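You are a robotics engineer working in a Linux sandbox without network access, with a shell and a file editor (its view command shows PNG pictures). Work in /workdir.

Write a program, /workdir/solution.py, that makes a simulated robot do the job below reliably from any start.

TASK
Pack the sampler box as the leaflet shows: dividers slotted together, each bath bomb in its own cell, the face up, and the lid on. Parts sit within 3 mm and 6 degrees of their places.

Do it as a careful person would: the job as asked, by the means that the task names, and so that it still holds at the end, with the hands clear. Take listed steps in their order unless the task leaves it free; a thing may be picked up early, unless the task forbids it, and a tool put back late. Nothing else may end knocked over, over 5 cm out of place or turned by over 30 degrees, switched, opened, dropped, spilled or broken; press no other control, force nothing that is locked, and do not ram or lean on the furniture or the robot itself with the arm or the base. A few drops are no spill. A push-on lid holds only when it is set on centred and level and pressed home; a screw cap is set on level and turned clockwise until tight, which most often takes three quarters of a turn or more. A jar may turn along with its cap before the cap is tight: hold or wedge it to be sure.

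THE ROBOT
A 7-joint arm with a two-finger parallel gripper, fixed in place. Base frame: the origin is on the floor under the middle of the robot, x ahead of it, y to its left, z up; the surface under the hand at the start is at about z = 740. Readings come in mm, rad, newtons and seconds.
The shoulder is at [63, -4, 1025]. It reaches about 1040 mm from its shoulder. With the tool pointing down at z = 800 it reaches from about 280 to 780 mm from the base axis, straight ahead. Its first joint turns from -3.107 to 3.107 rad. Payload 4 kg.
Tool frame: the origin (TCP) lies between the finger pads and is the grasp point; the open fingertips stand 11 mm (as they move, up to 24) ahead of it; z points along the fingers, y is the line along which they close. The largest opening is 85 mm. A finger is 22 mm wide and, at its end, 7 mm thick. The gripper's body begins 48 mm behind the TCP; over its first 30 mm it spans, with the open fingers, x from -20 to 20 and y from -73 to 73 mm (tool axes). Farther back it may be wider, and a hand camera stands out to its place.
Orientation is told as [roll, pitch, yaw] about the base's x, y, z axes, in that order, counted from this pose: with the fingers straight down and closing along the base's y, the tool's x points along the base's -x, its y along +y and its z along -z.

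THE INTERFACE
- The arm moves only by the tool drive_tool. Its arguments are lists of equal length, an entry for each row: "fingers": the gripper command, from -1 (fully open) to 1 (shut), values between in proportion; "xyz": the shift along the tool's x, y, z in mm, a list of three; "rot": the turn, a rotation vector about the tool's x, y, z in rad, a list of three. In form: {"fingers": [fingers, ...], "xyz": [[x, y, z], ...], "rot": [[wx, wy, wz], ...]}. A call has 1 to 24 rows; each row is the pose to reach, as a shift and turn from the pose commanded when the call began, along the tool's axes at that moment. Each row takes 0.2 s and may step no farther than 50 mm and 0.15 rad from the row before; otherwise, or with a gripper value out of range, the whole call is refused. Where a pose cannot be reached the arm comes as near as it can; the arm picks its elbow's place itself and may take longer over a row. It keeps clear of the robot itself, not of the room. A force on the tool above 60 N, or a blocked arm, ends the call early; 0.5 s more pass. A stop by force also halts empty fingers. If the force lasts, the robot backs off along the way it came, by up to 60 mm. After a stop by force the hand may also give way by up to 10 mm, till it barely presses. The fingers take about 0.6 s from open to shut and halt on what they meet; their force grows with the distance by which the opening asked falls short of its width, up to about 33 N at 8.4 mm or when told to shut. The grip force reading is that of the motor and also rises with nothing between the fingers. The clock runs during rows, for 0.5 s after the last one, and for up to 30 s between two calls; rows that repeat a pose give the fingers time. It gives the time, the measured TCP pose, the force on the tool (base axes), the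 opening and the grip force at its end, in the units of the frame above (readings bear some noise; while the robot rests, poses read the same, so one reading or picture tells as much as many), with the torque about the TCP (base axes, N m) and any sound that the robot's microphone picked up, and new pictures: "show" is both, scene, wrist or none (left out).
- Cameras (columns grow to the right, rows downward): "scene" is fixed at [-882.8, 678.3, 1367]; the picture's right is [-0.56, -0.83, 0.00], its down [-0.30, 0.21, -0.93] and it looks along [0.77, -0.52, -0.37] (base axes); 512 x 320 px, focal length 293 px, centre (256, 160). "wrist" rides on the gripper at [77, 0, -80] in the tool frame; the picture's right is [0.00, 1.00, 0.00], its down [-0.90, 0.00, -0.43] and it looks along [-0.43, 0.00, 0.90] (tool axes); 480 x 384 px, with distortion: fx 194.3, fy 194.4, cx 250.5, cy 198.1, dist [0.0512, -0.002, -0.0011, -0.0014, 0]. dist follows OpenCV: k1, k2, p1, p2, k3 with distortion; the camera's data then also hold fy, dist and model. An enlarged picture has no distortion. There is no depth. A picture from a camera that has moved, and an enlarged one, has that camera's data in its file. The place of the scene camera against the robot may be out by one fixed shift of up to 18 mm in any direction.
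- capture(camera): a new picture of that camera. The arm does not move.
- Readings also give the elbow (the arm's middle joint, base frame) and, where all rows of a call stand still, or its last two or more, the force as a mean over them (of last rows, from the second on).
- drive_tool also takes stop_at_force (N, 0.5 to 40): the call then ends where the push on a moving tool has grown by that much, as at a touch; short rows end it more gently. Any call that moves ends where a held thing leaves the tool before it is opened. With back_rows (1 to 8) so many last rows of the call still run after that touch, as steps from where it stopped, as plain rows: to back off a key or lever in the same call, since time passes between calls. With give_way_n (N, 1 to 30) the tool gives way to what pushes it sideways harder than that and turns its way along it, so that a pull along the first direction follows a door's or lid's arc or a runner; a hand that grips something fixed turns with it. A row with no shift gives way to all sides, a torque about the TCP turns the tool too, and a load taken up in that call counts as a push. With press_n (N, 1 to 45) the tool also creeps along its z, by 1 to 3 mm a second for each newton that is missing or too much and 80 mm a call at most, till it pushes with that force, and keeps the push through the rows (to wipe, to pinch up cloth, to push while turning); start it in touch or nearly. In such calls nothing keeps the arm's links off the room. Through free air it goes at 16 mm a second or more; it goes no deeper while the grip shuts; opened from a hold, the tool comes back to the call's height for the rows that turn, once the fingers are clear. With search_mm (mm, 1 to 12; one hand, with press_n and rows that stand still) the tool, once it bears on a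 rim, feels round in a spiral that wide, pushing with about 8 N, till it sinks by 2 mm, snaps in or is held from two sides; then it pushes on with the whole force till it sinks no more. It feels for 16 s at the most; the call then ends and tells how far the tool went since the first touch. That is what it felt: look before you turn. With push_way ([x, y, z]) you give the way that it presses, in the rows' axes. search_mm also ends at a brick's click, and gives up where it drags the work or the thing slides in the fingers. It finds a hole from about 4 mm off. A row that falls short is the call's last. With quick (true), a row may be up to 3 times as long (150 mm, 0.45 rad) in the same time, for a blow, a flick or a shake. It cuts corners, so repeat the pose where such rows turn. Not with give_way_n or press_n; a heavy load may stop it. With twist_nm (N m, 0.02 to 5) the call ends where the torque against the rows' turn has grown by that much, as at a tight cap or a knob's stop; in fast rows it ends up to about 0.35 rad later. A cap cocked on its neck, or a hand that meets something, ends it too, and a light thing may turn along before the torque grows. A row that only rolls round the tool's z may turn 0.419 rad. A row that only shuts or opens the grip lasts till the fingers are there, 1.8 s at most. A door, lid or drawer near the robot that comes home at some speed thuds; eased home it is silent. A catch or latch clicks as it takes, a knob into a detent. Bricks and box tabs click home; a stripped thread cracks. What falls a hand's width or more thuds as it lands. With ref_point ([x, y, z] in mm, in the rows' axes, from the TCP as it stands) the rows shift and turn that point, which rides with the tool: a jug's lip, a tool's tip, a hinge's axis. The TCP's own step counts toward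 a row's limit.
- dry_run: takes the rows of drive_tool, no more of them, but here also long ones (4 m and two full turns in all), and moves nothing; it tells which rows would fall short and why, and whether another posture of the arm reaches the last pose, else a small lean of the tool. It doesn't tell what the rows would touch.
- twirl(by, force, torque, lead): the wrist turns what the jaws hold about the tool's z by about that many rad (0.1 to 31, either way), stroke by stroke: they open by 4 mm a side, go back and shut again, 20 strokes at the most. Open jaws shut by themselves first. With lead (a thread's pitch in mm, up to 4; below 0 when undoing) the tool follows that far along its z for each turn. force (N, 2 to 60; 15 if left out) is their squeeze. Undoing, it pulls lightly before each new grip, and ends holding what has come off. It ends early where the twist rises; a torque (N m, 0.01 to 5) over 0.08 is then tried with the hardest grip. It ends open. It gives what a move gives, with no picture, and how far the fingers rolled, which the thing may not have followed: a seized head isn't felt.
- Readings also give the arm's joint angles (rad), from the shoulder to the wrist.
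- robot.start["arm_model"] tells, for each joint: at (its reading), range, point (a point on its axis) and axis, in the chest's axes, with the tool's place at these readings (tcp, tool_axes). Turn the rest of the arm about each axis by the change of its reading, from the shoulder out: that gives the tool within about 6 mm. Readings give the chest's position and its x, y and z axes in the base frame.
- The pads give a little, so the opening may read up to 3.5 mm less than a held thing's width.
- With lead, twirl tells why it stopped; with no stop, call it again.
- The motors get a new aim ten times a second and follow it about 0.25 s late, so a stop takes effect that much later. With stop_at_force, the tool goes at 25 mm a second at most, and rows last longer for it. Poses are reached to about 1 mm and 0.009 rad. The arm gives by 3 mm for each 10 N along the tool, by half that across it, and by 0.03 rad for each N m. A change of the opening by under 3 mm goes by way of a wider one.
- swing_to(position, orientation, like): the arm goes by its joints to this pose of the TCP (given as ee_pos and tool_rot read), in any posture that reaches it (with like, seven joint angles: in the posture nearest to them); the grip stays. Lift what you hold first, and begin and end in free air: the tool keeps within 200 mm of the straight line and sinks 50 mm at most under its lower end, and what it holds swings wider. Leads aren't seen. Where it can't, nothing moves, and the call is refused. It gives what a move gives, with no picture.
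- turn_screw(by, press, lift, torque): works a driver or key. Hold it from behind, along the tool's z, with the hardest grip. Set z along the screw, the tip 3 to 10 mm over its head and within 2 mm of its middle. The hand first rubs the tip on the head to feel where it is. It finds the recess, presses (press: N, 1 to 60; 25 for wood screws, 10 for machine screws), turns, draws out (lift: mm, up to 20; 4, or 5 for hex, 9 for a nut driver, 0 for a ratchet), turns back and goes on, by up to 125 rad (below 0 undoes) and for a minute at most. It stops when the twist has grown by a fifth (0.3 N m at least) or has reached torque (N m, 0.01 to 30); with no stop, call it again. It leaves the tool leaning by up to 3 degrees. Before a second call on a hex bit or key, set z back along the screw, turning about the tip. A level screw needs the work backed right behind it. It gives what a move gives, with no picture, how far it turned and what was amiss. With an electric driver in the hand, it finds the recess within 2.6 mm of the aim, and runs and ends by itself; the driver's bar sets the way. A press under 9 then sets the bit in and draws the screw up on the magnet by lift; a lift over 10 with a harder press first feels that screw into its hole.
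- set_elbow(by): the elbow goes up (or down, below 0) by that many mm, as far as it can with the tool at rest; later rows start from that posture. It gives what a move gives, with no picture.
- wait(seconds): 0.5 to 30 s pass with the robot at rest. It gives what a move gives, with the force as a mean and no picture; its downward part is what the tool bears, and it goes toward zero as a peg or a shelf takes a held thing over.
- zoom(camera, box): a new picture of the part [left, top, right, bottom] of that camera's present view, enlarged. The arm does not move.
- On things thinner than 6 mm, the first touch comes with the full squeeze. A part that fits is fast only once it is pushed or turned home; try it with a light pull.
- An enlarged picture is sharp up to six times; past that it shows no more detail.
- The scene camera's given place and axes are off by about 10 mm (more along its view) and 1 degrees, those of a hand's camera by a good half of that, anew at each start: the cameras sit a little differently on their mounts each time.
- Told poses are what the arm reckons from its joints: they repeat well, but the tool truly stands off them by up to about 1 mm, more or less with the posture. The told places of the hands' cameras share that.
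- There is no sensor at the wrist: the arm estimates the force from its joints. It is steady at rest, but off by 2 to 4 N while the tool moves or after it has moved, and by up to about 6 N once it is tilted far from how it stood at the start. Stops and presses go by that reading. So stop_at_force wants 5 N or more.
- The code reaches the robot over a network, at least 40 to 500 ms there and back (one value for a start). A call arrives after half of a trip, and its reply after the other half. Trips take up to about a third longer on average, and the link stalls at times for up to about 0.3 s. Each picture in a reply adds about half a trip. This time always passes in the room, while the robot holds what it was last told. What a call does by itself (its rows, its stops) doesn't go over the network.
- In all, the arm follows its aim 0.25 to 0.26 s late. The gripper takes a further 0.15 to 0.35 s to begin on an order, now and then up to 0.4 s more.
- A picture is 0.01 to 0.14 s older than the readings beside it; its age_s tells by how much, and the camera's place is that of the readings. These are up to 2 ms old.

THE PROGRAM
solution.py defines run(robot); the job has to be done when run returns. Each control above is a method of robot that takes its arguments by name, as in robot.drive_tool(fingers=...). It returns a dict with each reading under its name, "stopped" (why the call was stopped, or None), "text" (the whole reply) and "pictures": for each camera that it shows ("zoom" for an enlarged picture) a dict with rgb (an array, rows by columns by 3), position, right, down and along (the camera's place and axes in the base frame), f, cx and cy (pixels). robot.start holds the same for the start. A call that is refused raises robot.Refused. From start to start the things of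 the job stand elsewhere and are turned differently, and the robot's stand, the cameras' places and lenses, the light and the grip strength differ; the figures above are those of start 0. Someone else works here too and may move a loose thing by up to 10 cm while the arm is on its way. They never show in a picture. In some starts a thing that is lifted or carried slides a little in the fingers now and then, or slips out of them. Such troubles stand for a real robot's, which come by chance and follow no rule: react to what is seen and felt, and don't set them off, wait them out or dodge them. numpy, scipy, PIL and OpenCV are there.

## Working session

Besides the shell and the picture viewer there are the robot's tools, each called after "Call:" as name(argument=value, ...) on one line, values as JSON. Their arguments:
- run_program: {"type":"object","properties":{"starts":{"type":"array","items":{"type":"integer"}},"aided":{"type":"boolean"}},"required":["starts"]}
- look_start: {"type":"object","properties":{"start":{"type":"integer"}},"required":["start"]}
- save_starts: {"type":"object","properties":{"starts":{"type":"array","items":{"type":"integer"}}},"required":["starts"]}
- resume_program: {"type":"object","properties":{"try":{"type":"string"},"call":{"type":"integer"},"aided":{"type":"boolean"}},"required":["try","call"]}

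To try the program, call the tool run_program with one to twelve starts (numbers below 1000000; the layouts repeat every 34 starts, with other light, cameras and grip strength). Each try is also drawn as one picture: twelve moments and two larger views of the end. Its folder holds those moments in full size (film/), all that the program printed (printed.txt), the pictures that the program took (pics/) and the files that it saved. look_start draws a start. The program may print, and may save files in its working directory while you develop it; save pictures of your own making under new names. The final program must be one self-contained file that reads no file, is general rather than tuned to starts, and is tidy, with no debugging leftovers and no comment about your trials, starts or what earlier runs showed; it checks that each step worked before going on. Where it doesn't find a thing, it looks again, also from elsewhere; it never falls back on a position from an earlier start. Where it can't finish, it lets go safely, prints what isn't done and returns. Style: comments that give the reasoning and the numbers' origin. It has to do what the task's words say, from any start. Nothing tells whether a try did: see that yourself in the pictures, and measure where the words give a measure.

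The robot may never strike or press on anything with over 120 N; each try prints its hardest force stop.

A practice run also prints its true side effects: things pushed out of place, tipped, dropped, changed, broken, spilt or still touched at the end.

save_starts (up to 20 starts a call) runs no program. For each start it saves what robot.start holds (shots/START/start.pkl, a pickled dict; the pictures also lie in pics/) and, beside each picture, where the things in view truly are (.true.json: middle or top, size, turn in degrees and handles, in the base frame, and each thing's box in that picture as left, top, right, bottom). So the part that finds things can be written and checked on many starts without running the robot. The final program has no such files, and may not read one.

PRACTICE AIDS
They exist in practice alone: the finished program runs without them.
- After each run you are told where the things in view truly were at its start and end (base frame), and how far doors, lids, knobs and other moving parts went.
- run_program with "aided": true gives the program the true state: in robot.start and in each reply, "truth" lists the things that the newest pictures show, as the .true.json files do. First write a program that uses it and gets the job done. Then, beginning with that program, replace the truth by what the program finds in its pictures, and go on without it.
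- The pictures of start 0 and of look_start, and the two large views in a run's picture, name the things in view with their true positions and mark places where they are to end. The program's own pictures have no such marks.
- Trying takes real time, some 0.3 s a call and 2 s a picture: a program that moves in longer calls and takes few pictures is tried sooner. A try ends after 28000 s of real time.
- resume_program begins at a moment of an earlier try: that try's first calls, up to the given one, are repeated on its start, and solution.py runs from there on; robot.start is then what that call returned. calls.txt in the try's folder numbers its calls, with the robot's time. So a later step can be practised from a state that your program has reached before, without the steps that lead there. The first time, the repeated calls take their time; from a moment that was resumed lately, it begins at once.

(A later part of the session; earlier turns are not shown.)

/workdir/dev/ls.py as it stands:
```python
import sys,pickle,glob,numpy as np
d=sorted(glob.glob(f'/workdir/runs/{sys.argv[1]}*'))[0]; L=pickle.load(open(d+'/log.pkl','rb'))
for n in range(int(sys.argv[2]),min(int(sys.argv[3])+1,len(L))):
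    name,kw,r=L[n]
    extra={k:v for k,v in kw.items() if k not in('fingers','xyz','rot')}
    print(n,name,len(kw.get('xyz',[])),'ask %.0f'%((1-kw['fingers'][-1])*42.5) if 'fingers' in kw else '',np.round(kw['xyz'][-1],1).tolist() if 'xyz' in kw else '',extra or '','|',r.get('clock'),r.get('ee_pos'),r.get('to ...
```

Call:
run_program(starts=[38,43,44,45,46,47,48,49,50,52,53,55], aided=true)

```text
start 38: the program ran to its end; ended at 605 s after 296 calls; force stops 0; side effects: none; picture: runs/043_start38/film.png
truly, at the start (base frame, mm): sampler box middle [665.0, 374.0, 763.0], turned -121.0 degrees; card divider middle [698.0, 29.0, 758.0], turned -42.0 degrees; card divider middle [720.0, 53.0, 758.0], turned -42.0 degrees; card divider middle [742.0, 78.0, 758.0], turned -42.0 degrees; card divider middle [764.0, 102.0, 758.0], turned -42.0 degrees; mini bath bomb middle [578.0, 163.0, 758.0], turned 129.0 degrees; mini bath bomb middle [376.0, 310.0, 758.0], turned -86.0 degrees; mini bath bomb middle [518.0, 724.0, 758.0], turned -154.0 degrees; mini bath bomb middle [184.0, 548.0, 758.0], turned 26.0 degrees; mini face bath bomb middle [487.0, 571.0, 755.0], turned -161.0 degrees; mini bath bomb middle [431.0, 531.0, 762.0], turned 120.0 degrees; mini bath bomb middle [411.0, 405.0, 762.0], turned 107.0 degrees; mini bath bomb middle [460.0, 324.0, 758.0], turned -141.0 degrees; mini bath bomb middle [500.0, 256.0, 758.0], turned -44.0 degrees; sampler lid middle [847.0, 194.0, 765.0], turned -42.0 degrees
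truly, at the end (base frame, mm): sampler box middle [664.0, 376.0, 763.0], turned -119.0 degrees; card divider middle [639.0, 389.0, 758.0], turned 61.0 degrees; card divider middle [689.0, 362.0, 758.0], turned 61.0 degrees; card divider middle [677.0, 400.0, 758.0], turned -29.0 degrees; card divider middle [651.0, 351.0, 758.0], turned -29.0 degrees; mini bath bomb middle [578.0, 163.0, 758.0], turned 129.0 degrees; mini bath bomb middle [376.0, 310.0, 758.0], turned -86.0 degrees; mini bath bomb middle [518.0, 724.0, 758.0], turned -154.0 degrees; mini bath bomb middle [184.0, 548.0, 758.0], turned 26.0 degrees; mini face bath bomb middle [487.0, 571.0, 755.0], turned -161.0 degrees; mini bath bomb middle [431.0, 531.0, 762.0], turned 121.0 degrees; mini bath bomb middle [647.0, 454.0, 761.0], turned 72.0 degrees; mini bath bomb middle [614.0, 402.0, 762.0], turned 143.0 degrees; mini bath bomb middle [587.0, 354.0, 762.0], turned -59.0 degrees; sampler lid middle [847.0, 194.0, 765.0], turned -42.0 degrees; sampler leaflet middle [843.0, 540.0, 873.0], turned -47.0 degrees
nudges 3 detours 0 rolls 3 final 0.12 0.13 0.32 0.07 0.38 0.43 3.35 2.91 3.63
green bath bomb: the fingers missed it
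green bath bomb: it slipped out of the fingers
green bath bomb: the fingers met something on the way to it
green bath bomb: it has rolled over
Not done: green bath bomb, purple bath bomb, face bath bomb, purple bath bomb, green bath bomb, blue bath bomb, pink bath bomb, lid
calls 296 pictures 105 clock 605.2 cpu 74

start 43: the program ran to its end; ended at 639 s after 346 calls; force stops 0; side effects: none; picture: runs/043_start43/film.png
truly, at the start (base frame, mm): sampler box middle [478.0, 304.0, 763.0], turned 45.0 degrees; card divider middle [700.0, 122.0, 758.0], turned -59.0 degrees; mini bath bomb middle [580.0, 405.0, 761.0], turned -161.0 degrees; mini bath bomb middle [318.0, 387.0, 762.0], turned 96.0 degrees; mini bath bomb middle [243.0, 451.0, 762.0], turned -133.0 degrees; mini face bath bomb middle [420.0, 520.0, 755.0], turned -124.0 degrees; mini bath bomb middle [105.0, 544.0, 758.0], turned 149.0 degrees; mini bath bomb middle [233.0, 359.0, 758.0], turned -137.0 degrees; mini bath bomb middle [301.0, 486.0, 762.0], turned -173.0 degrees; mini bath bomb middle [546.0, 462.0, 761.0], turned -146.0 degrees; sampler lid middle [806.0, 185.0, 765.0], turned -59.0 degrees; bath bomb pan middle [332.0, 523.0, 745.0], turned -45.0 degrees
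truly, at the end (base frame, mm): sampler box middle [477.0, 302.0, 763.0], turned 42.0 degrees; sampler lid middle [478.0, 303.0, 789.0], turned -48.0 degrees; bath bomb pan middle [332.0, 523.0, 745.0], turned -45.0 degrees; divider pan middle [741.0, 146.0, 747.0], turned -59.0 degrees; sampler leaflet middle [713.0, 526.0, 873.0], turned 45.0 degrees
nudges 1 detours 1 rolls 0 final 0.36 0.25 0.60 0.41 0.54 0.20 0.16 0.50 0.26 0.00
The box is packed.
calls 346 pictures 114 clock 638.4 cpu 80

start 44: the program ran to its end; ended at 726 s after 365 calls; force stops 0; side effects: none; picture: runs/043_start44/film.png
truly, at the start (base frame, mm): sampler box middle [651.0, 360.0, 763.0], turned 70.0 degrees; card divider middle [697.0, 30.0, 758.0], turned -45.0 degrees; card divider middle [720.0, 53.0, 758.0], turned -45.0 degrees; card divider middle [743.0, 77.0, 758.0], turned -45.0 degrees; card divider middle [767.0, 100.0, 758.0], turned -45.0 degrees; mini bath bomb middle [422.0, 424.0, 762.0], turned -47.0 degrees; mini bath bomb middle [354.0, 567.0, 762.0], turned 154.0 degrees; mini bath bomb middle [542.0, 515.0, 762.0], turned 60.0 degrees; mini bath bomb middle [474.0, 290.0, 758.0], turned 78.0 degrees; mini face bath bomb middle [416.0, 736.0, 751.0], turned -37.0 degrees; mini bath bomb middle [152.0, 532.0, 758.0], turned 93.0 degrees; mini bath bomb middle [326.0, 418.0, 762.0], turned -133.0 degrees; mini bath bomb middle [457.0, 493.0, 762.0], turned -68.0 degrees; mini bath bomb middle [241.0, 622.0, 758.0], turned 52.0 degrees; sampler lid middle [853.0, 187.0, 765.0], turned -45.0 degrees; bath bomb pan middle [402.0, 522.0, 745.0], turned -45.0 degrees
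truly, at the end (base frame, mm): sampler box middle [652.0, 361.0, 763.0], turned 72.0 degrees; sampler lid middle [653.0, 361.0, 789.0], turned -18.0 degrees; bath bomb pan middle [403.0, 523.0, 745.0], turned -45.0 degrees; sampler leaflet middle [856.0, 524.0, 873.0], turned -37.0 degrees; divider pan middle [802.0, 135.0, 747.0], turned -45.0 degrees
nudges 2 detours 0 rolls 0 final 0.40 0.03 0.07 0.25 0.15 0.42 0.29 0.52 0.12 0.00
face bath bomb: the fingers met something on the way to it
lid: it slipped out of the fingers
The box is packed.
calls 365 pictures 135 clock 725.3 cpu 52

start 45: the program ran to its end; ended at 354 s after 165 calls; force stops 0; side effects: none; picture: runs/043_start45/film.png
truly, at the start (base frame, mm): sampler box middle [575.0, 413.0, 763.0], turned 58.0 degrees; card divider middle [663.0, 76.0, 758.0], turned -45.0 degrees; card divider middle [686.0, 99.0, 758.0], turned -45.0 degrees; card divider middle [709.0, 122.0, 758.0], turned -45.0 degrees; card divider middle [733.0, 146.0, 758.0], turned -45.0 degrees; mini bath bomb middle [398.0, 620.0, 762.0], turned 119.0 degrees; mini bath bomb middle [354.0, 532.0, 762.0], turned -95.0 degrees; mini bath bomb middle [426.0, 347.0, 758.0], turned 7.0 degrees; mini face bath bomb middle [219.0, 678.0, 751.0], turned 63.0 degrees; mini bath bomb middle [500.0, 696.0, 758.0], turned 139.0 degrees; mini bath bomb middle [386.0, 460.0, 762.0], turned 113.0 degrees; sampler lid middle [820.0, 233.0, 765.0], turned -45.0 degrees; bath bomb pan middle [360.0, 554.0, 745.0], turned -46.0 degrees
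truly, at the end (base frame, mm): sampler box middle [576.0, 413.0, 763.0], turned 58.0 degrees; mini bath bomb middle [426.0, 347.0, 758.0], turned 7.0 degrees; mini bath bomb middle [444.0, 253.0, 758.0], turned -91.0 degrees; mini bath bomb middle [386.0, 460.0, 762.0], turned 113.0 degrees; sampler lid middle [819.0, 232.0, 765.0], turned -45.0 degrees; bath bomb pan middle [360.0, 554.0, 745.0], turned -46.0 degrees; divider pan middle [766.0, 179.0, 747.0], turned -45.0 degrees
nudges 0 detours 0 rolls 0 final 0.08 0.18 0.28 0.08
green bath bomb: no free way was found for the hand
green bath bomb: no free way was found for the hand
green bath bomb: no free way was found for the hand
green bath bomb: no free way was found for the hand
Not done: pink bath bomb, blue bath bomb, green bath bomb, purple bath bomb, face bath bomb, purple bath bomb, green bath bomb, blue bath bomb, pink bath bomb, lid
calls 165 pictures 63 clock 353.6 cpu 96

start 46: the program ran to its end; ended at 807 s after 402 calls; force stops 0; side effects: none; picture: runs/043_start46/film.png
truly, at the start (base frame, mm): sampler box middle [540.0, 403.0, 763.0], turned 75.0 degrees; card divider middle [614.0, 43.0, 758.0], turned -46.0 degrees; card divider middle [637.0, 66.0, 758.0], turned -46.0 degrees; card divider middle [661.0, 89.0, 758.0], turned -46.0 degrees; card divider middle [685.0, 112.0, 758.0], turned -46.0 degrees; mini bath bomb middle [293.0, 573.0, 762.0], turned -131.0 degrees; mini bath bomb middle [119.0, 664.0, 758.0], turned 159.0 degrees; mini bath bomb middle [101.0, 524.0, 758.0], turned 83.0 degrees; mini bath bomb middle [353.0, 344.0, 758.0], turned -59.0 degrees; mini face bath bomb middle [410.0, 769.0, 751.0], turned -102.0 degrees; mini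 bath bomb middle [188.0, 401.0, 758.0], turned 168.0 degrees; mini bath bomb middle [266.0, 470.0, 762.0], turned -165.0 degrees; mini bath bomb middle [213.0, 595.0, 762.0], turned -80.0 degrees; mini bath bomb middle [469.0, 229.0, 758.0], turned 84.0 degrees; sampler lid middle [774.0, 197.0, 765.0], turned -46.0 degrees; bath bomb pan middle [296.0, 558.0, 745.0], turned -45.0 degrees
truly, at the end (base frame, mm): sampler box middle [541.0, 400.0, 763.0], turned 76.0 degrees; sampler lid middle [541.0, 400.0, 789.0], turned -15.0 degrees; bath bomb pan middle [297.0, 558.0, 745.0], turned -45.0 degrees; sampler leaflet middle [758.0, 531.0, 873.0], turned -41.0 degrees; divider pan middle [719.0, 145.0, 747.0], turned -46.0 degrees
nudges 2 detours 3 rolls 3 final 0.39 0.51 0.07 0.38 0.13 0.38 0.26 0.03 0.25 0.00
green bath bomb: it slipped out of the fingers
blue bath bomb: it slipped out of the fingers
The box is packed.
calls 402 pictures 136 clock 806.3 cpu 57

start 47: the program ran to its end; ended at 638 s after 346 calls; force stops 0; side effects: none; picture: runs/043_start47/film.png
truly, at the start (base frame, mm): sampler box middle [618.0, 279.0, 763.0], turned -45.0 degrees; card divider middle [729.0, -69.0, 758.0], turned -43.0 degrees; card divider middle [752.0, -45.0, 758.0], turned -43.0 degrees; card divider middle [774.0, -20.0, 758.0], turned -43.0 degrees; card divider middle [797.0, 4.0, 758.0], turned -43.0 degrees; mini bath bomb middle [707.0, 371.0, 758.0], turned 113.0 degrees; mini bath bomb middle [457.0, 219.0, 758.0], turned 83.0 degrees; mini bath bomb middle [196.0, 512.0, 758.0], turned -158.0 degrees; mini bath bomb middle [496.0, 521.0, 762.0], turned 125.0 degrees; mini face bath bomb middle [443.0, 402.0,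 755.0], turned 140.0 degrees; mini bath bomb middle [249.0, 369.0, 758.0], turned 82.0 degrees; mini bath bomb middle [569.0, 124.0, 758.0], turned 41.0 degrees; mini bath bomb middle [285.0, 453.0, 762.0], turned -128.0 degrees; mini bath bomb middle [415.0, 575.0, 762.0], turned 30.0 degrees; sampler lid middle [881.0, 93.0, 765.0], turned -43.0 degrees; bath bomb pan middle [398.0, 456.0, 745.0], turned -46.0 degrees
truly, at the end (base frame, mm): sampler box middle [625.0, 279.0, 763.0], turned -49.0 degrees; sampler lid middle [626.0, 278.0, 789.0], turned -49.0 degrees; bath bomb pan middle [398.0, 456.0, 745.0], turned -46.0 degrees; sampler leaflet middle [862.0, 439.0, 873.0], turned -45.0 degrees; divider pan middle [829.0, 39.0, 747.0], turned -43.0 degrees
nudges 3 detours 0 rolls 0 final 0.50 0.77 0.53 0.33 0.31 0.26 0.25 0.32 0.37 0.00
The box is packed.
calls 346 pictures 117 clock 638.0 cpu 44

start 48: the program ran to its end; ended at 578 s after 339 calls; force stops 0; side effects: none; picture: runs/043_start48/film.png
truly, at the start (base frame, mm): sampler box middle [541.0, 342.0, 763.0], turned 127.0 degrees; card divider middle [637.0, 27.0, 758.0], turned -44.0 degrees; card divider middle [684.0, 74.0, 758.0], turned -44.0 degrees; card divider middle [707.0, 98.0, 758.0], turned -44.0 degrees; mini bath bomb middle [490.0, 693.0, 758.0], turned -161.0 degrees; mini bath bomb middle [194.0, 586.0, 759.0], turned 36.0 degrees; mini bath bomb middle [384.0, 260.0, 758.0], turned -173.0 degrees; mini bath bomb middle [296.0, 387.0, 762.0], turned 154.0 degrees; mini face bath bomb middle [296.0, 598.0, 755.0], turned 122.0 degrees; mini bath bomb middle [206.0, 405.0, 758.0], turned 142.0 degrees; mini bath bomb middle [462.0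, 532.0, 762.0], turned 47.0 degrees; mini bath bomb middle [320.0, 518.0, 762.0], turned 7.0 degrees; mini bath bomb middle [108.0, 531.0, 758.0], turned 102.0 degrees; sampler lid middle [793.0, 186.0, 765.0], turned -44.0 degrees; bath bomb pan middle [332.0, 523.0, 745.0], turned -45.0 degrees
truly, at the end (base frame, mm): sampler box middle [541.0, 342.0, 763.0], turned 127.0 degrees; sampler lid middle [542.0, 342.0, 789.0], turned -53.0 degrees; bath bomb pan middle [332.0, 522.0, 745.0], turned -45.0 degrees; sampler leaflet middle [748.0, 548.0, 873.0], turned -44.0 degrees; divider pan middle [741.0, 133.0, 747.0], turned -44.0 degrees; hexagon mould plunger middle [485.0, 523.0, 546.0], turned -25.0 degrees; mould board middle [643.0, 445.0, 523.0], turned -45.0 degrees
nudges 2 detours 0 rolls 0 final 0.68 0.22 0.10 0.24 0.27 0.56 0.54 0.38 0.22 0.00
purple bath bomb: it does not lie as it was seen
The box is packed.
calls 339 pictures 119 clock 577.4 cpu 47

start 49: the program ran to its end; ended at 621 s after 358 calls; force stops 0; side effects: none; picture: runs/043_start49/film.png
truly, at the start (base frame, mm): sampler box middle [548.0, 265.0, 763.0], turned 45.0 degrees; card divider middle [679.0, -92.0, 758.0], turned -42.0 degrees; card divider middle [701.0, -67.0, 758.0], turned -42.0 degrees; card divider middle [723.0, -42.0, 758.0], turned -42.0 degrees; card divider middle [745.0, -18.0, 758.0], turned -42.0 degrees; mini bath bomb middle [432.0, 138.0, 758.0], turned -41.0 degrees; mini bath bomb middle [198.0, 448.0, 759.0], turned -65.0 degrees; mini bath bomb middle [364.0, 431.0, 762.0], turned 6.0 degrees; mini bath bomb middle [392.0, 193.0, 758.0], turned -29.0 degrees; mini face bath bomb middle [494.0, 622.0,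 751.0], turned 22.0 degrees; mini bath bomb middle [392.0, 529.0, 762.0], turned -110.0 degrees; mini bath bomb middle [226.0, 328.0, 759.0], turned -128.0 degrees; mini bath bomb middle [235.0, 543.0, 758.0], turned -172.0 degrees; mini bath bomb middle [486.0, 411.0, 762.0], turned 120.0 degrees; sampler lid middle [826.0, 74.0, 765.0], turned -42.0 degrees; bath bomb pan middle [367.0, 416.0, 745.0], turned -45.0 degrees
truly, at the end (base frame, mm): sampler box middle [551.0, 263.0, 763.0], turned 47.0 degrees; sampler lid middle [552.0, 263.0, 789.0], turned -43.0 degrees; bath bomb pan middle [368.0, 416.0, 745.0], turned -45.0 degrees; sampler leaflet middle [762.0, 469.0, 873.0], turned -49.0 degrees; divider pan middle [777.0, 19.0, 747.0], turned -42.0 degrees
nudges 2 detours 0 rolls 0 final 0.66 0.56 0.47 0.10 0.11 0.32 0.16 0.25 0.25 0.00
green bath bomb: it slipped out of the fingers
pink bath bomb: it does not lie as it was seen
The box is packed.
calls 358 pictures 124 clock 621.1 cpu 53

start 50: the program ran to its end; ended at 711 s after 369 calls; force stops 0; side effects: none; picture: runs/043_start50/film.png
truly, at the start (base frame, mm): sampler box middle [676.0, 311.0, 763.0], turned -40.0 degrees; card divider middle [733.0, 5.0, 758.0], turned -45.0 degrees; card divider middle [757.0, 28.0, 758.0], turned -45.0 degrees; card divider middle [780.0, 52.0, 758.0], turned -45.0 degrees; card divider middle [803.0, 75.0, 758.0], turned -45.0 degrees; mini bath bomb middle [523.0, 197.0, 758.0], turned -99.0 degrees; mini bath bomb middle [320.0, 432.0, 762.0], turned 163.0 degrees; mini bath bomb middle [287.0, 621.0, 758.0], turned -56.0 degrees; mini bath bomb middle [484.0, 532.0, 762.0], turned 53.0 degrees; mini face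 bath bomb middle [228.0, 510.0, 751.0], turned 148.0 degrees; mini bath bomb middle [535.0, 619.0, 759.0], turned -45.0 degrees; mini bath bomb middle [494.0, 274.0, 758.0], turned 165.0 degrees; mini bath bomb middle [457.0, 403.0, 762.0], turned -73.0 degrees; mini bath bomb middle [407.0, 461.0, 762.0], turned -164.0 degrees; sampler lid middle [890.0, 162.0, 765.0], turned -45.0 degrees; bath bomb pan middle [438.0, 487.0, 745.0], turned -45.0 degrees
truly, at the end (base frame, mm): sampler box middle [680.0, 316.0, 763.0], turned -41.0 degrees; sampler lid middle [680.0, 316.0, 789.0], turned -41.0 degrees; bath bomb pan middle [438.0, 487.0, 745.0], turned -45.0 degrees; sampler leaflet middle [881.0, 482.0, 873.0], turned -44.0 degrees; divider pan middle [837.0, 109.0, 747.0], turned -45.0 degrees
nudges 4 detours 0 rolls 0 final 0.26 0.46 0.20 0.74 0.35 0.67 0.20 0.32 0.18 0.00
The box is packed.
calls 369 pictures 135 clock 709.8 cpu 50

start 52: the program ran to its end; ended at 572 s after 330 calls; force stops 0; side effects: none; picture: runs/043_start52/film.png
truly, at the start (base frame, mm): sampler box middle [426.0, 230.0, 763.0], turned -6.0 degrees; card divider middle [543.0, -25.0, 758.0], turned -47.0 degrees; card divider middle [567.0, -3.0, 758.0], turned -47.0 degrees; card divider middle [591.0, 20.0, 758.0], turned -47.0 degrees; card divider middle [615.0, 43.0, 758.0], turned -47.0 degrees; mini bath bomb middle [297.0, 441.0, 762.0], turned 125.0 degrees; mini bath bomb middle [73.0, 562.0, 758.0], turned -57.0 degrees; mini bath bomb middle [151.0, 582.0, 758.0], turned 125.0 degrees; mini bath bomb middle [283.0, 324.0, 762.0], turned 19.0 degrees; mini face bath bomb middle [289.0, 578.0, 755.0], turned 170.0 degrees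; mini bath bomb middle [185.0, 359.0, 762.0], turned -56.0 degrees; mini bath bomb middle [141.0, 421.0, 762.0], turned -10.0 degrees; mini bath bomb middle [378.0, 459.0, 762.0], turned -125.0 degrees; mini bath bomb middle [521.0, 399.0, 758.0], turned 43.0 degrees; sampler lid middle [704.0, 127.0, 765.0], turned -47.0 degrees; divider pan middle [650.0, 76.0, 747.0], turned -47.0 degrees
truly, at the end (base frame, mm): sampler box middle [425.0, 239.0, 763.0], turned -8.0 degrees; sampler lid middle [426.0, 240.0, 789.0], turned -8.0 degrees; bath bomb pan middle [261.0, 452.0, 745.0], turned -45.0 degrees; divider pan middle [650.0, 76.0, 747.0], turned -47.0 degrees; sampler leaflet middle [680.0, 464.0, 873.0], turned -43.0 degrees
nudges 1 detours 0 rolls 0 final 0.40 0.41 0.25 0.20 0.31 0.45 0.08 0.44 0.36 0.00
getting the bearings: the box was not found
The box is packed.
calls 330 pictures 115 clock 571.3 cpu 43

start 53: the program ran to its end; ended at 836 s after 466 calls; force stops 0; side effects: mini green on the floor; picture: runs/043_start53/film.png
truly, at the start (base frame, mm): sampler box middle [410.0, 259.0, 763.0], turned -50.0 degrees; card divider middle [616.0, 6.0, 758.0], turned -42.0 degrees; card divider middle [638.0, 31.0, 758.0], turned -42.0 degrees; card divider middle [660.0, 56.0, 758.0], turned -42.0 degrees; card divider middle [682.0, 80.0, 758.0], turned -42.0 degrees; mini bath bomb middle [351.0, 432.0, 762.0], turned -45.0 degrees; mini bath bomb middle [283.0, 325.0, 762.0], turned 132.0 degrees; mini bath bomb middle [113.0, 570.0, 758.0], turned -55.0 degrees; mini bath bomb middle [194.0, 349.0, 758.0], turned -89.0 degrees; mini face bath bomb middle [168.0, 649.0, 751.0], turned -66.0 degrees; mini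 bath bomb middle [387.0, 559.0, 762.0], turned -152.0 degrees; mini bath bomb middle [475.0, 448.0, 758.0], turned -118.0 degrees; mini bath bomb middle [558.0, 379.0, 761.0], turned 97.0 degrees; mini bath bomb middle [283.0, 410.0, 762.0], turned 40.0 degrees; sampler lid middle [764.0, 172.0, 765.0], turned -42.0 degrees; divider pan middle [714.0, 116.0, 747.0], turned -42.0 degrees
truly, at the end (base frame, mm): sampler box middle [410.0, 261.0, 763.0], turned -50.0 degrees; card divider middle [432.0, 280.0, 758.0], turned -50.0 degrees; card divider middle [388.0, 244.0, 758.0], turned -50.0 degrees; card divider middle [391.0, 283.0, 758.0], turned 38.0 degrees; card divider middle [428.0, 240.0, 758.0], turned 38.0 degrees; mini bath bomb middle [403.0, 181.0, 762.0], turned -105.0 degrees; mini bath bomb middle [367.0, 225.0, 762.0], turned 86.0 degrees; mini bath bomb middle [-471.0, 393.0, 17.0], turned 161.0 degrees; mini bath bomb middle [447.0, 218.0, 762.0], turned 152.0 degrees; mini face bath bomb middle [409.0, 262.0, 755.0], turned 71.0 degrees; mini bath bomb middle [373.0, 305.0, 762.0], turned -38.0 degrees; mini bath bomb middle [331.0, 268.0, 762.0], turned -164.0 degrees; mini bath bomb middle [454.0, 297.0, 762.0], turned 173.0 degrees; mini bath bomb middle [417.0, 341.0, 762.0], turned 71.0 degrees; sampler lid middle [764.0, 173.0, 765.0], turned -42.0 degrees; bath bomb pan middle [296.0, 487.0, 745.0], turned -45.0 degrees
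nudges 1 detours 1 rolls 1 final 0.37 0.27 0.58 0.14 0.34 0.11 0.14 0.22 0.79 0.26
green bath bomb: it was not found
green bath bomb: it was not found
green bath bomb: it was not found
green bath bomb: it was not found
Not done: green bath bomb, lid
calls 466 pictures 164 clock 836.4 cpu 124

start 55: the program ran to its end; ended at 708 s after 368 calls; force stops 0; side effects: none; picture: runs/043_start55/film.png
truly, at the start (base frame, mm): sampler box middle [623.0, 267.0, 763.0], turned -130.0 degrees; card divider middle [667.0, -81.0, 758.0], turned -45.0 degrees; card divider middle [691.0, -58.0, 758.0], turned -45.0 degrees; card divider middle [714.0, -34.0, 758.0], turned -45.0 degrees; card divider middle [737.0, -11.0, 758.0], turned -45.0 degrees; mini bath bomb middle [456.0, 119.0, 758.0], turned -79.0 degrees; mini bath bomb middle [182.0, 363.0, 758.0], turned -70.0 degrees; mini bath bomb middle [233.0, 579.0, 758.0], turned 152.0 degrees; mini bath bomb middle [474.0, 561.0, 758.0], turned 31.0 degrees; mini face bath bomb middle [406.0, 640.0, 751.0], turned -69.0 degrees; mini bath bomb middle [404.0, 177.0, 758.0], turned -103.0 degrees; mini bath bomb middle [148.0, 449.0, 758.0], turned -163.0 degrees; mini bath bomb middle [441.0, 466.0, 762.0], turned 86.0 degrees; mini bath bomb middle [330.0, 511.0, 762.0], turned -108.0 degrees; sampler lid middle [823.0, 77.0, 765.0], turned -45.0 degrees; bath bomb pan middle [367.0, 416.0, 745.0], turned -45.0 degrees
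truly, at the end (base frame, mm): sampler box middle [623.0, 266.0, 763.0], turned -128.0 degrees; sampler lid middle [623.0, 266.0, 789.0], turned -38.0 degrees; sampler leaflet middle [776.0, 452.0, 873.0], turned -44.0 degrees; bath bomb pan middle [367.0, 416.0, 745.0], turned -45.0 degrees; divider pan middle [771.0, 24.0, 747.0], turned -45.0 degrees
nudges 5 detours 0 rolls 0 final 0.65 0.33 0.50 0.56 0.26 0.52 0.47 0.16 0.06 0.00
face bath bomb: it slipped out of the fingers
The box is packed.
calls 368 pictures 126 clock 707.0 cpu 49
```

```bash
cd /workdir; cat /tmp/mc.txt | cut -c1-170 | tail -40; echo; awk '/PACKED pink/{c++} /PACKED blue/{c++} c>=2' runs/043_start38/log.txt | grep -av "fit_from\|belt fit\|find_roll" | cut -c1-170 | head -70
```

```text
32 bomb [469. 939.] dist 1024 leaf [-561.   79.] ['blue bath bomb']
20 box [742. 308.] dist 748 leaf [   4. -188.] ['gold divider']
17 box [645. 435.] dist 729 leaf [  93. -244.] ['teal divider']
17 box [643. 441.] dist 732 leaf [  88. -241.] ['teal divider']
17 box [665. 459.] dist 760 leaf [  93. -213.] ['teal divider', 'teal divider']
17 box [645. 398.] dist 707 leaf [ 118. -273.] ['teal divider']
1 bomb [535. 969.] dist 1079 leaf [-542.  177.] ['blue bath bomb']
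1 bomb [567. 866.] dist 1003 leaf [-446.  128.] ['blue bath bomb']
0 bomb [480. 944.] dist 1033 leaf [-481.  201.] ['blue bath bomb']
0 bomb [364. 980.] dist 1026 leaf [-590.  147.] ['blue bath bomb']
0 bomb [ 412. 1005.] dist 1065 leaf [-572.  199.] ['blue bath bomb']
33 lid [971. 155.] dist 924 leaf [ 387. -179.] ['lid']
33 box [691. 394.] dist 744 leaf [  20. -204.] ['teal divider']
30 bomb [585. 905.] dist 1047 leaf [-395.  200.] ['blue bath bomb']
30 bomb [586. 894.] dist 1037 leaf [-387.  193.] ['blue bath bomb']
30 bomb [577. 914.] dist 1050 leaf [-406.  201.] ['blue bath bomb']
29 box [683. 344.] dist 712 leaf [  35. -208.] ['teal divider']
29 box [643. 378.] dist 695 leaf [ -18. -210.] ['teal divider']

[146] t=291 PACKED blue bath bomb
    [148] examine fit green bath bomb (410.5 406.0 741.5|-0.0 t0.0) moved [-1.4 -4.2 -0.3] share 1.00 err [-0.5  1.  -2.5] yaw 107.0 tilt 0
    [151] pick fit green bath bomb (410.3 405.9 743.3|61.2 t0.0) moved [-0.2  0.1  1.8] share 1.00 err [-0.7  0.9 -0.7] yaw 107.0 tilt 0
  [157] picked  green bath bomb (410 402 800 h46 p5 r5) gap 32.8 q3 -0.28
      [158] stopped in row 13: the held thing left the tool; the command  [639.7, 451.1, 850.0] [-1.1, 1.0, 0.0] 26.8
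green bath bomb: it slipped out of the fingers
    [162] examine fit green bath bomb (652.1 454.7 742.4|-0.0 t0.0) moved [-5.8  1.   0.5] share 0.97 err [ 0.1  0.7 -1.6] yaw 83.0 tilt 145
    [167] pick fit green bath bomb (652.2 454.2 746.3|61.2 t0.0) moved [-0.3  0.3 -0.4] share 0.67 err [0.2 0.2 2.3] yaw 83.0 tilt 145
green bath bomb: the fingers missed it
    [173] examine fit green bath bomb (652.4 455.1 742.4|-0.0 t0.0) moved [ 0.2 -5.1  0.6] share 0.97 err [-0.6  1.1 -0.6] yaw 82.0 tilt 151
    [178] pick fit green bath bomb (652.7 454.6 746.0|61.2 t0.0) moved [ 0.   0.3 -0.4] share 0.69 err [-0.3  0.6  3. ] yaw 82.0 tilt 151
green bath bomb: the fingers missed it
    [193] find_furniture fit leaflet (845.3 544.4 740.0|-47.2 t0.0) moved [-0.5 -1.7  0.1] share 0.33 
  box moved [ 1.5 -0.5] 0.0
    [197] examine fit green bath bomb (652.4 456.1 741.7|0.0 t0.0) moved [ 3.5 -2.1 -0.2] share 0.97 err [-0.6  0.1 -1.3] yaw 79.0 tilt 151
    [202] pick fit green bath bomb (652.6 455.5 746.4|61.3 t0.0) moved [-0.1  0.1 -0.1] share 0.67 err [-0.4 -0.5  3.4] yaw 79.0 tilt 151
green bath bomb: the fingers missed it
    [208] examine fit green bath bomb (652.8 456.4 742.0|-0.0 t0.0) moved [ 3.1 -2.1  0.1] share 0.94 err [-0.2  0.4 -1. ] yaw 78.0 tilt 151
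  [211] ROLL [ -3. -50.   0.] err [-0.2  0.5  4.1] yaw 78.0 tilt 151
    [213] pick fit green bath bomb (652.7 456.3 747.7|61.3 t0.0) moved [-0.2  0.1  0.6] share 0.71 err [-0.3  0.3  4.7] yaw 78.0 tilt 151
green bath bomb: the fingers missed it
    [219] examine fit green bath bomb (652.2 456.5 742.1|-0.0 t0.0) moved [-0.4 -5.9  0.2] share 0.97 err [-0.8  0.5 -0.9] yaw 78.0 tilt 151
  [222] ROLL [  1. -52.   0.] err [-1.   0.4  4. ] yaw 78.0 tilt 151
    [224] pick fit green bath bomb (652.2 456.3 747.2|61.3 t0.0) moved [ 0.  -0.2  0.2] share 0.83 err [-0.8  0.3  4.2] yaw 78.0 tilt 151
      [227] stopped in row 4: the held thing left the tool; the commande  [644.8, 451.2, 803.5] [-2.1, 1.8, 1.0] 26.8
green bath bomb: it slipped out of the fingers
    [231] examine fit green bath bomb (653.8 451.7 741.8|-0.0 t0.0) moved [-0.9 -5.4 -0. ] share 0.97 err [-0.2  0.7 -1.2] yaw 74.0 tilt 151
    [236] pick fit green bath bomb (654.2 451.1 746.0|61.3 t0.0) moved [-0.3 -1.4  0.8] share 0.72 err [0.2 0.1 3. ] yaw 74.0 tilt 151
green bath bomb: the fingers met something on the way to it
    [249] find_furniture fit leaflet (846.7 544.2 739.7|-47.6 t0.0) moved [-1.6  1.2 -0.1] share 0.42 
    [253] examine fit green bath bomb (651.6 452.8 741.6|0.0 t0.0) moved [-3.3  3.6 -0.2] share 0.92 err [-0.4  0.8 -1.4] yaw 76.0 tilt 151
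    [259] locate fit green bath bomb (651.4 453.8 743.9|61.3 t0.0) moved [ 5.3 -8.5 -0. ] share 0.83 err [-0.6  1.8  0.9] yaw 76.0 tilt 151
  off green bath bomb [1 1] [ 5.3 -8.5 -0. ] yaw 0.0 E3.35 err [-10.7   1.2   0.9] yaw 76.0 tilt 151
      [262] stopped in row 16: the force on the tool changed by as much   [648.6, 451.3, 800.5] [-0.9, 0.2, 1.9] 21.2
  [265] nudged (54 55 84 h30 p5 r-5) gap 20.9
    [268] locate fit green bath bomb (650.2 454.4 743.9|61.3 t0.0) moved [ 5.  -7.2  0. ] share 0.82 err [-0.8  1.4  0.9] yaw 76.0 tilt 151
  off green bath bomb [1 1] [ 5.  -7.2  0. ] yaw 0.0 E2.91 err [-9.5  0.5  0.9] yaw 76.0 tilt 151
      [271] stopped in row 18: the force on the tool changed by as much   [647.6, 452.1, 800.2] [0.9, 0.2, -0.5] 21.2
  [275] nudged (53 56 84 h30 p5 r-5) gap 20.9
    [278] locate fit green bath bomb (651.5 459.3 743.9|61.3 t0.0) moved [ 9.9 -6.   0. ] share 0.72 err [-0.5  1.3  0.9] yaw 71.0 tilt 140
  off green bath bomb [1 1] [ 8.9 -6.2  1.3] yaw -0.0 E3.63 err [-10.5  -4.5   0.9] yaw 71.0 tilt 140
      [285] stopped in row 18: the force on the tool changed by as much   [647.3, 452.5, 798.9] [-0.7, 0.2, 0.3] 20.9
  [288] nudged (53 54 83 h60 p5 r-10) gap 20.9
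    [291] locate fit green bath bomb (646.0 455.9 743.8|61.3 t0.0) moved [ 4.4 -2.9 -0.1] share 0.94 err [-1.   1.9  0.8] yaw 72.0 tilt 135
  [295] ROLL [102. -90.   0.] err [-0.5  1.1  2.4] yaw 72.0 tilt 135
green bath bomb: it has rolled over
Not done: green bath bomb, purple bath bomb, face bath bomb, purple bath bomb, green bath bomb, blue bath bomb, pink bath bomb, lid
calls 296 pictures 105 clock 605.2 cpu 74
```

```bash
cd /workdir && python3 dev/ls.py 043_start38 150 159 | grep -v "zoom\|capture" | cut -c1-170; echo; awk '/t=.* PACKED gold/{c++} c>=2' runs/043_start45/log.txt | grep -av "fit_from\|belt fit" | cut -c1-170 | head -12;  grep -a "^bearings" runs/043_start45/log.txt;  python3 dev/ls.py 043_start45 112 122 | grep -v "zoom\|capture" | cut -c1-170; echo; grep -a -B14 -m1 "it was not found" runs/043_start53/log.txt | grep -av "fit_from\|belt fit" | cut -c1-170; grep -a "green" runs/043_start53/log.txt | grep -av "off green\|locate" | head -24 | cut -c1-170
```

```text
150 drive_tool 5 ask 48 [54.7, 5.6, 46.0]  | 301.8 [410.8, 398.0, 819.1] [-0.082, 0.089, -2.332] F [0.3, 1.2, 0.1] T [-0.08, 0.08, 0.14] gap 48.1 0.0 
152 drive_tool 9 ask 48 [0.1, -0.8, 33.0] {'stop_at_force': 8} | 304.7 [410.4, 402.4, 786.9] [-0.089, 0.082, -2.34] F [-0.6, 0.8, 1.0] T [0.0, -0.05, 0.23] gap 48.1 0.2 
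153 drive_tool 4 ask 27 [0.0, 0.0, 0.0]  | 306.6 [411.2, 403.3, 789.4] [-0.085, 0.086, -2.341] F [-1.4, -0.4, 3.7] T [-0.17, -0.23, 0.16] gap 33.7 22.0 
154 drive_tool 4 ask 48 [0.0, 0.0, 0.0]  | 309.0 [411.5, 403.3, 789.2] [-0.085, 0.086, -2.341] F [-1.3, 1.1, 0.5] T [-0.22, -0.15, 0.2] gap 48.1 0.0 
155 drive_tool 2 ask 48 [0.0, -0.0, 1.2]  | 310.1 [410.4, 402.8, 785.4] [-0.092, 0.084, -2.34] F [0.3, -0.8, -0.3] T [0.17, 0.1, 0.15] gap 48.1 0.1 
156 drive_tool 4 ask 27 [0.0, 0.0, 0.0]  | 312.7 [411.2, 403.3, 787.5] [-0.087, 0.089, -2.34] F [-0.1, 0.8, 2.6] T [-0.18, -0.07, 0.08] gap 34.7 28.3 
157 drive_tool 3 ask 27 [1.3, -1.3, -14.9]  | 314.0 [410.2, 402.5, 800.5] [-0.089, 0.087, -2.34] F [0.3, 1.4, -2.5] T [-0.01, 0.09, 0.12] gap 32.8 19.7 
158 drive_tool 13 ask 27 [197.1, 128.2, -45.1]  | 318.0 [639.7, 451.1, 850.0] [-0.088, 0.082, -2.855] F [-1.1, 1.0, 0.0] T [-0.13, -0.05, 0.2] gap 26.8 0.1 stopped in row
159 drive_tool 7 ask 27 [-61.6, -15.0, -122.1]  | 320.4 [569.7, 435.2, 967.9] [-0.003, 0.175, -2.88] F [-0.7, -0.7, -1.1] T [0.22, 0.01, 0.18] gap 26.8 0.1 

[107] t=208 PACKED gold divider
    [109] examine fit green bath bomb (434.8 251.6 740.1|-0.0 t0.0) moved [-1.1  3.7 -2. ] share 1.00 err [-0.2 -1.4  0.1] yaw -86.0 tilt 0
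    [112] pick fit green bath bomb (434.8 251.7 739.7|58.2 t0.0) moved [ 0.  -0.  -0.4] share 1.00 err [-0.2 -1.3 -0.3] yaw -86.0 tilt 0
  [115] picked  green bath bomb (436 249 798 h28 p-0 r5) gap 34.8 q3 -0.17
      [116] stopped in row 7: the held thing left the tool; the commande  [478.9, 335.4, 848.2] [-2.1, 0.6, -0.1] 26.8
green bath bomb: it slipped out of the fingers
    [120] examine fit green bath bomb (443.8 252.6 740.1|0.0 t0.0) moved [-0.6  4.9 -1.9] share 1.00 err [-0.2 -0.4  0.1] yaw -91.0 tilt 0
green bath bomb: no free way was found for the hand
    [123] examine fit green bath bomb (443.8 252.3 740.0|-0.0 t0.0) moved [-0.   5.7 -2. ] share 1.00 err [-0.2 -0.7  0. ] yaw -91.0 tilt 0
green bath bomb: no free way was found for the hand
    [135] find_furniture fit leaflet (806.9 563.0 740.1|-40.4 t0.0) moved [ 1.2 -2.9  0. ] share 0.38 
    [139] examine fit green bath bomb (443.9 252.5 740.4|0.0 t0.0) moved [-1.   4.6 -1.6] share 1.00 err [-0.1 -0.5  0.4] yaw -91.0 tilt 0
bearings t=56 mount [-10.3  -3.8   7.4] box (575.4 412.2 740.0|57.6 t0.0) leaflet (806.7 562.8 739.9|-41.8 t0.0) [('lid', 0.93, 820, 233), ('face', 0.78, 220, 674), ('pink', 0.94, 334, 659), ('pink', 0.94, 397, 620), ('blue', 0.79, 355, 533), ('blue', 0.77, 388, 458), ('blue', 0.49, 397, 929), ('gree', 0.86, 433, 251), ('gree', 0.81, 436, 773), ('purp', 0.93, 427, 347), ('purp', 0.93, 499, 695), ('teal', 0.53, 685, 98), ('teal', 0.52, 661, 77), ('gold', 0.49, 730, 146), ('gold', 0.48, 706, 122)]
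113 drive_tool 8 ask 48 [0.4, 0.2, 35.0] {'stop_at_force': 8} | 219.4 [436.0, 249.4, 783.3] [-0.085, 0.0, -2.653] F [-1.1, -0.6, 2.2] T [0.15, -0.1, -0.03] gap 47.6 0.0 
114 drive_tool 4 ask 27 [0.0, 0.0, 0.0]  | 221.4 [436.1, 249.4, 783.3] [-0.085, 0.0, -2.653] F [-1.2, -0.6, 2.2] T [0.14, -0.06, -0.03] gap 34.8 39.0 
115 drive_tool 3 ask 27 [0.0, -1.3, -14.9]  | 222.7 [436.3, 249.4, 798.4] [-0.085, 0.0, -2.653] F [-2.3, -1.8, -0.3] T [0.11, -0.42, -0.21] gap 34.8 38.9 
116 drive_tool 14 ask 27 [219.5, -157.4, -39.0]  | 224.7 [478.9, 335.4, 848.2] [-0.093, -0.009, -2.747] F [-2.1, 0.6, -0.1] T [-0.04, -0.15, -0.07] gap 26.8 0.0 stopped i
117 drive_tool 7 ask 27 [-73.3, -4.4, -119.0]  | 226.9 [414.4, 300.0, 967.5] [0.003, 0.18, -2.622] F [0.0, -1.4, 0.4] T [0.32, -0.01, 0.19] gap 26.8 0.0 
119 drive_tool 7 ask 27 [-87.3, 60.4, 98.0]  | 230.7 [385.2, 212.9, 855.8] [0.005, 0.176, -2.616] F [-0.8, -1.2, -0.2] T [0.17, -0.04, 0.11] gap 26.8 0.1 
122 drive_tool 4 ask 27 [1.7, -5.1, 2.4]  | 242.2 [385.0, 217.9, 853.7] [-0.002, 0.171, -2.616] F [-1.4, -1.5, -0.3] T [0.15, -0.12, 0.09] gap 26.8 0.0 

  [306] let go (-12 -46 55 h-44 p40 r-0) part (-0.3 -57.4 18.5|75.1 t0.2) gap 37.2
    [312] locate fit blue bath bomb (455.9 296.1 743.9|130.2 t0.0) moved [-2.3 -0.3  0.1] share 1.00 err [ 0.9  0.1 -0.1] yaw 174.0 tilt 0
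  off blue bath bomb [ 0 -1] [-2.3 -0.3  0.1] yaw 0.0 E0.79 err [-0.8  1.7 -0.2] yaw 174.0 tilt 0
      [316] stopped in row 16: the force on the tool changed by as much   [453.0, 294.1, 799.0] [0.0, -0.9, 0.6] 21.3
  [319] nudged (0 -53 84 h-90 p5 r-0) gap 20.9
    [322] locate fit blue bath bomb (455.0 297.5 743.9|130.1 t0.0) moved [-0.8 -0.2  0.1] share 1.00 err [ 1.   0.5 -0.1] yaw 173.0 tilt 0
  off blue bath bomb [ 0 -1] [-0.8 -0.2  0.1] yaw 0.0 E0.26 err [ 0.4  0.9 -0.2] yaw 173.0 tilt 0
[323] t=587 PACKED blue bath bomb
    [335] find_furniture fit leaflet (695.8 468.5 739.8|48.4 t0.0) moved [-2.  -0.3 -0. ] share 0.38 
green bath bomb: it was not found
    [130] examine fit green bath bomb (114.7 570.6 740.2|0.0 t0.0) moved [-3.3  1.5 -1.6] share 1.00 err [1.7 0.6 0.2] yaw -55.0 tilt 0
    [133] pick fit green bath bomb (114.7 570.5 740.2|129.4 t0.0) moved [-0.  0.  0.] share 0.98 err [1.7 0.5 0.2] yaw -55.0 tilt 0
  [136] picked  green bath bomb (115 572 799 h84 p-5 r-0) gap 34.6 q3 -0.33
green bath bomb: it slipped out of the fingers
    [141] examine fit green bath bomb (476.6 448.0 740.7|-0.0 t0.0) moved [ 4.6  1.9 -1.2] share 1.00 err [ 1.6 -0.   0.7] yaw -118.0 tilt 0
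    [145] find_roll fit green bath bomb (476.6 447.9 740.7|129.4 t0.0) moved [-0.1 -0.   0. ] share 1.00 err [ 1.6 -0.1  0.7] yaw -118.0 tilt 0
    [145] find_roll fit green bath bomb (475.9 448.3 742.2|129.4 t0.0) moved [0.7 0.4 1.6] share 0.66 err [0.9 0.3 2.2] yaw -118.0 tilt 0
    [145] find_roll fit green bath bomb (475.7 448.1 741.7|129.4 t0.0) moved [0.6 0.5 1. ] share 0.60 err [0.7 0.1 1.7] yaw -118.0 tilt 0
    [148] pick fit green bath bomb (476.7 447.9 739.9|129.4 t0.0) moved [-0.  -0.1 -0.8] share 1.00 err [ 1.7 -0.1 -0.1] yaw -118.0 tilt 0
  [151] picked  green bath bomb (478 449 797 h40 p-5 r-0) gap 36.9 q3 -0.23
    [153] measure_held fit green bath bomb (331.9 268.4 814.6|84.3 t0.1) moved [0.3 0.7 0.1] share 0.97 err [-0.1  0.5 -0.4] yaw -163.0 tilt 1
[162] t=301 PACKED green bath bomb
green bath bomb: it was not found
green bath bomb: it was not found
green bath bomb: it was not found
green bath bomb: it was not found
green bath bomb: it was not found
green bath bomb: it was not found
green bath bomb: it was not found
green bath bomb: it was not found
Not done: green bath bomb, lid
```

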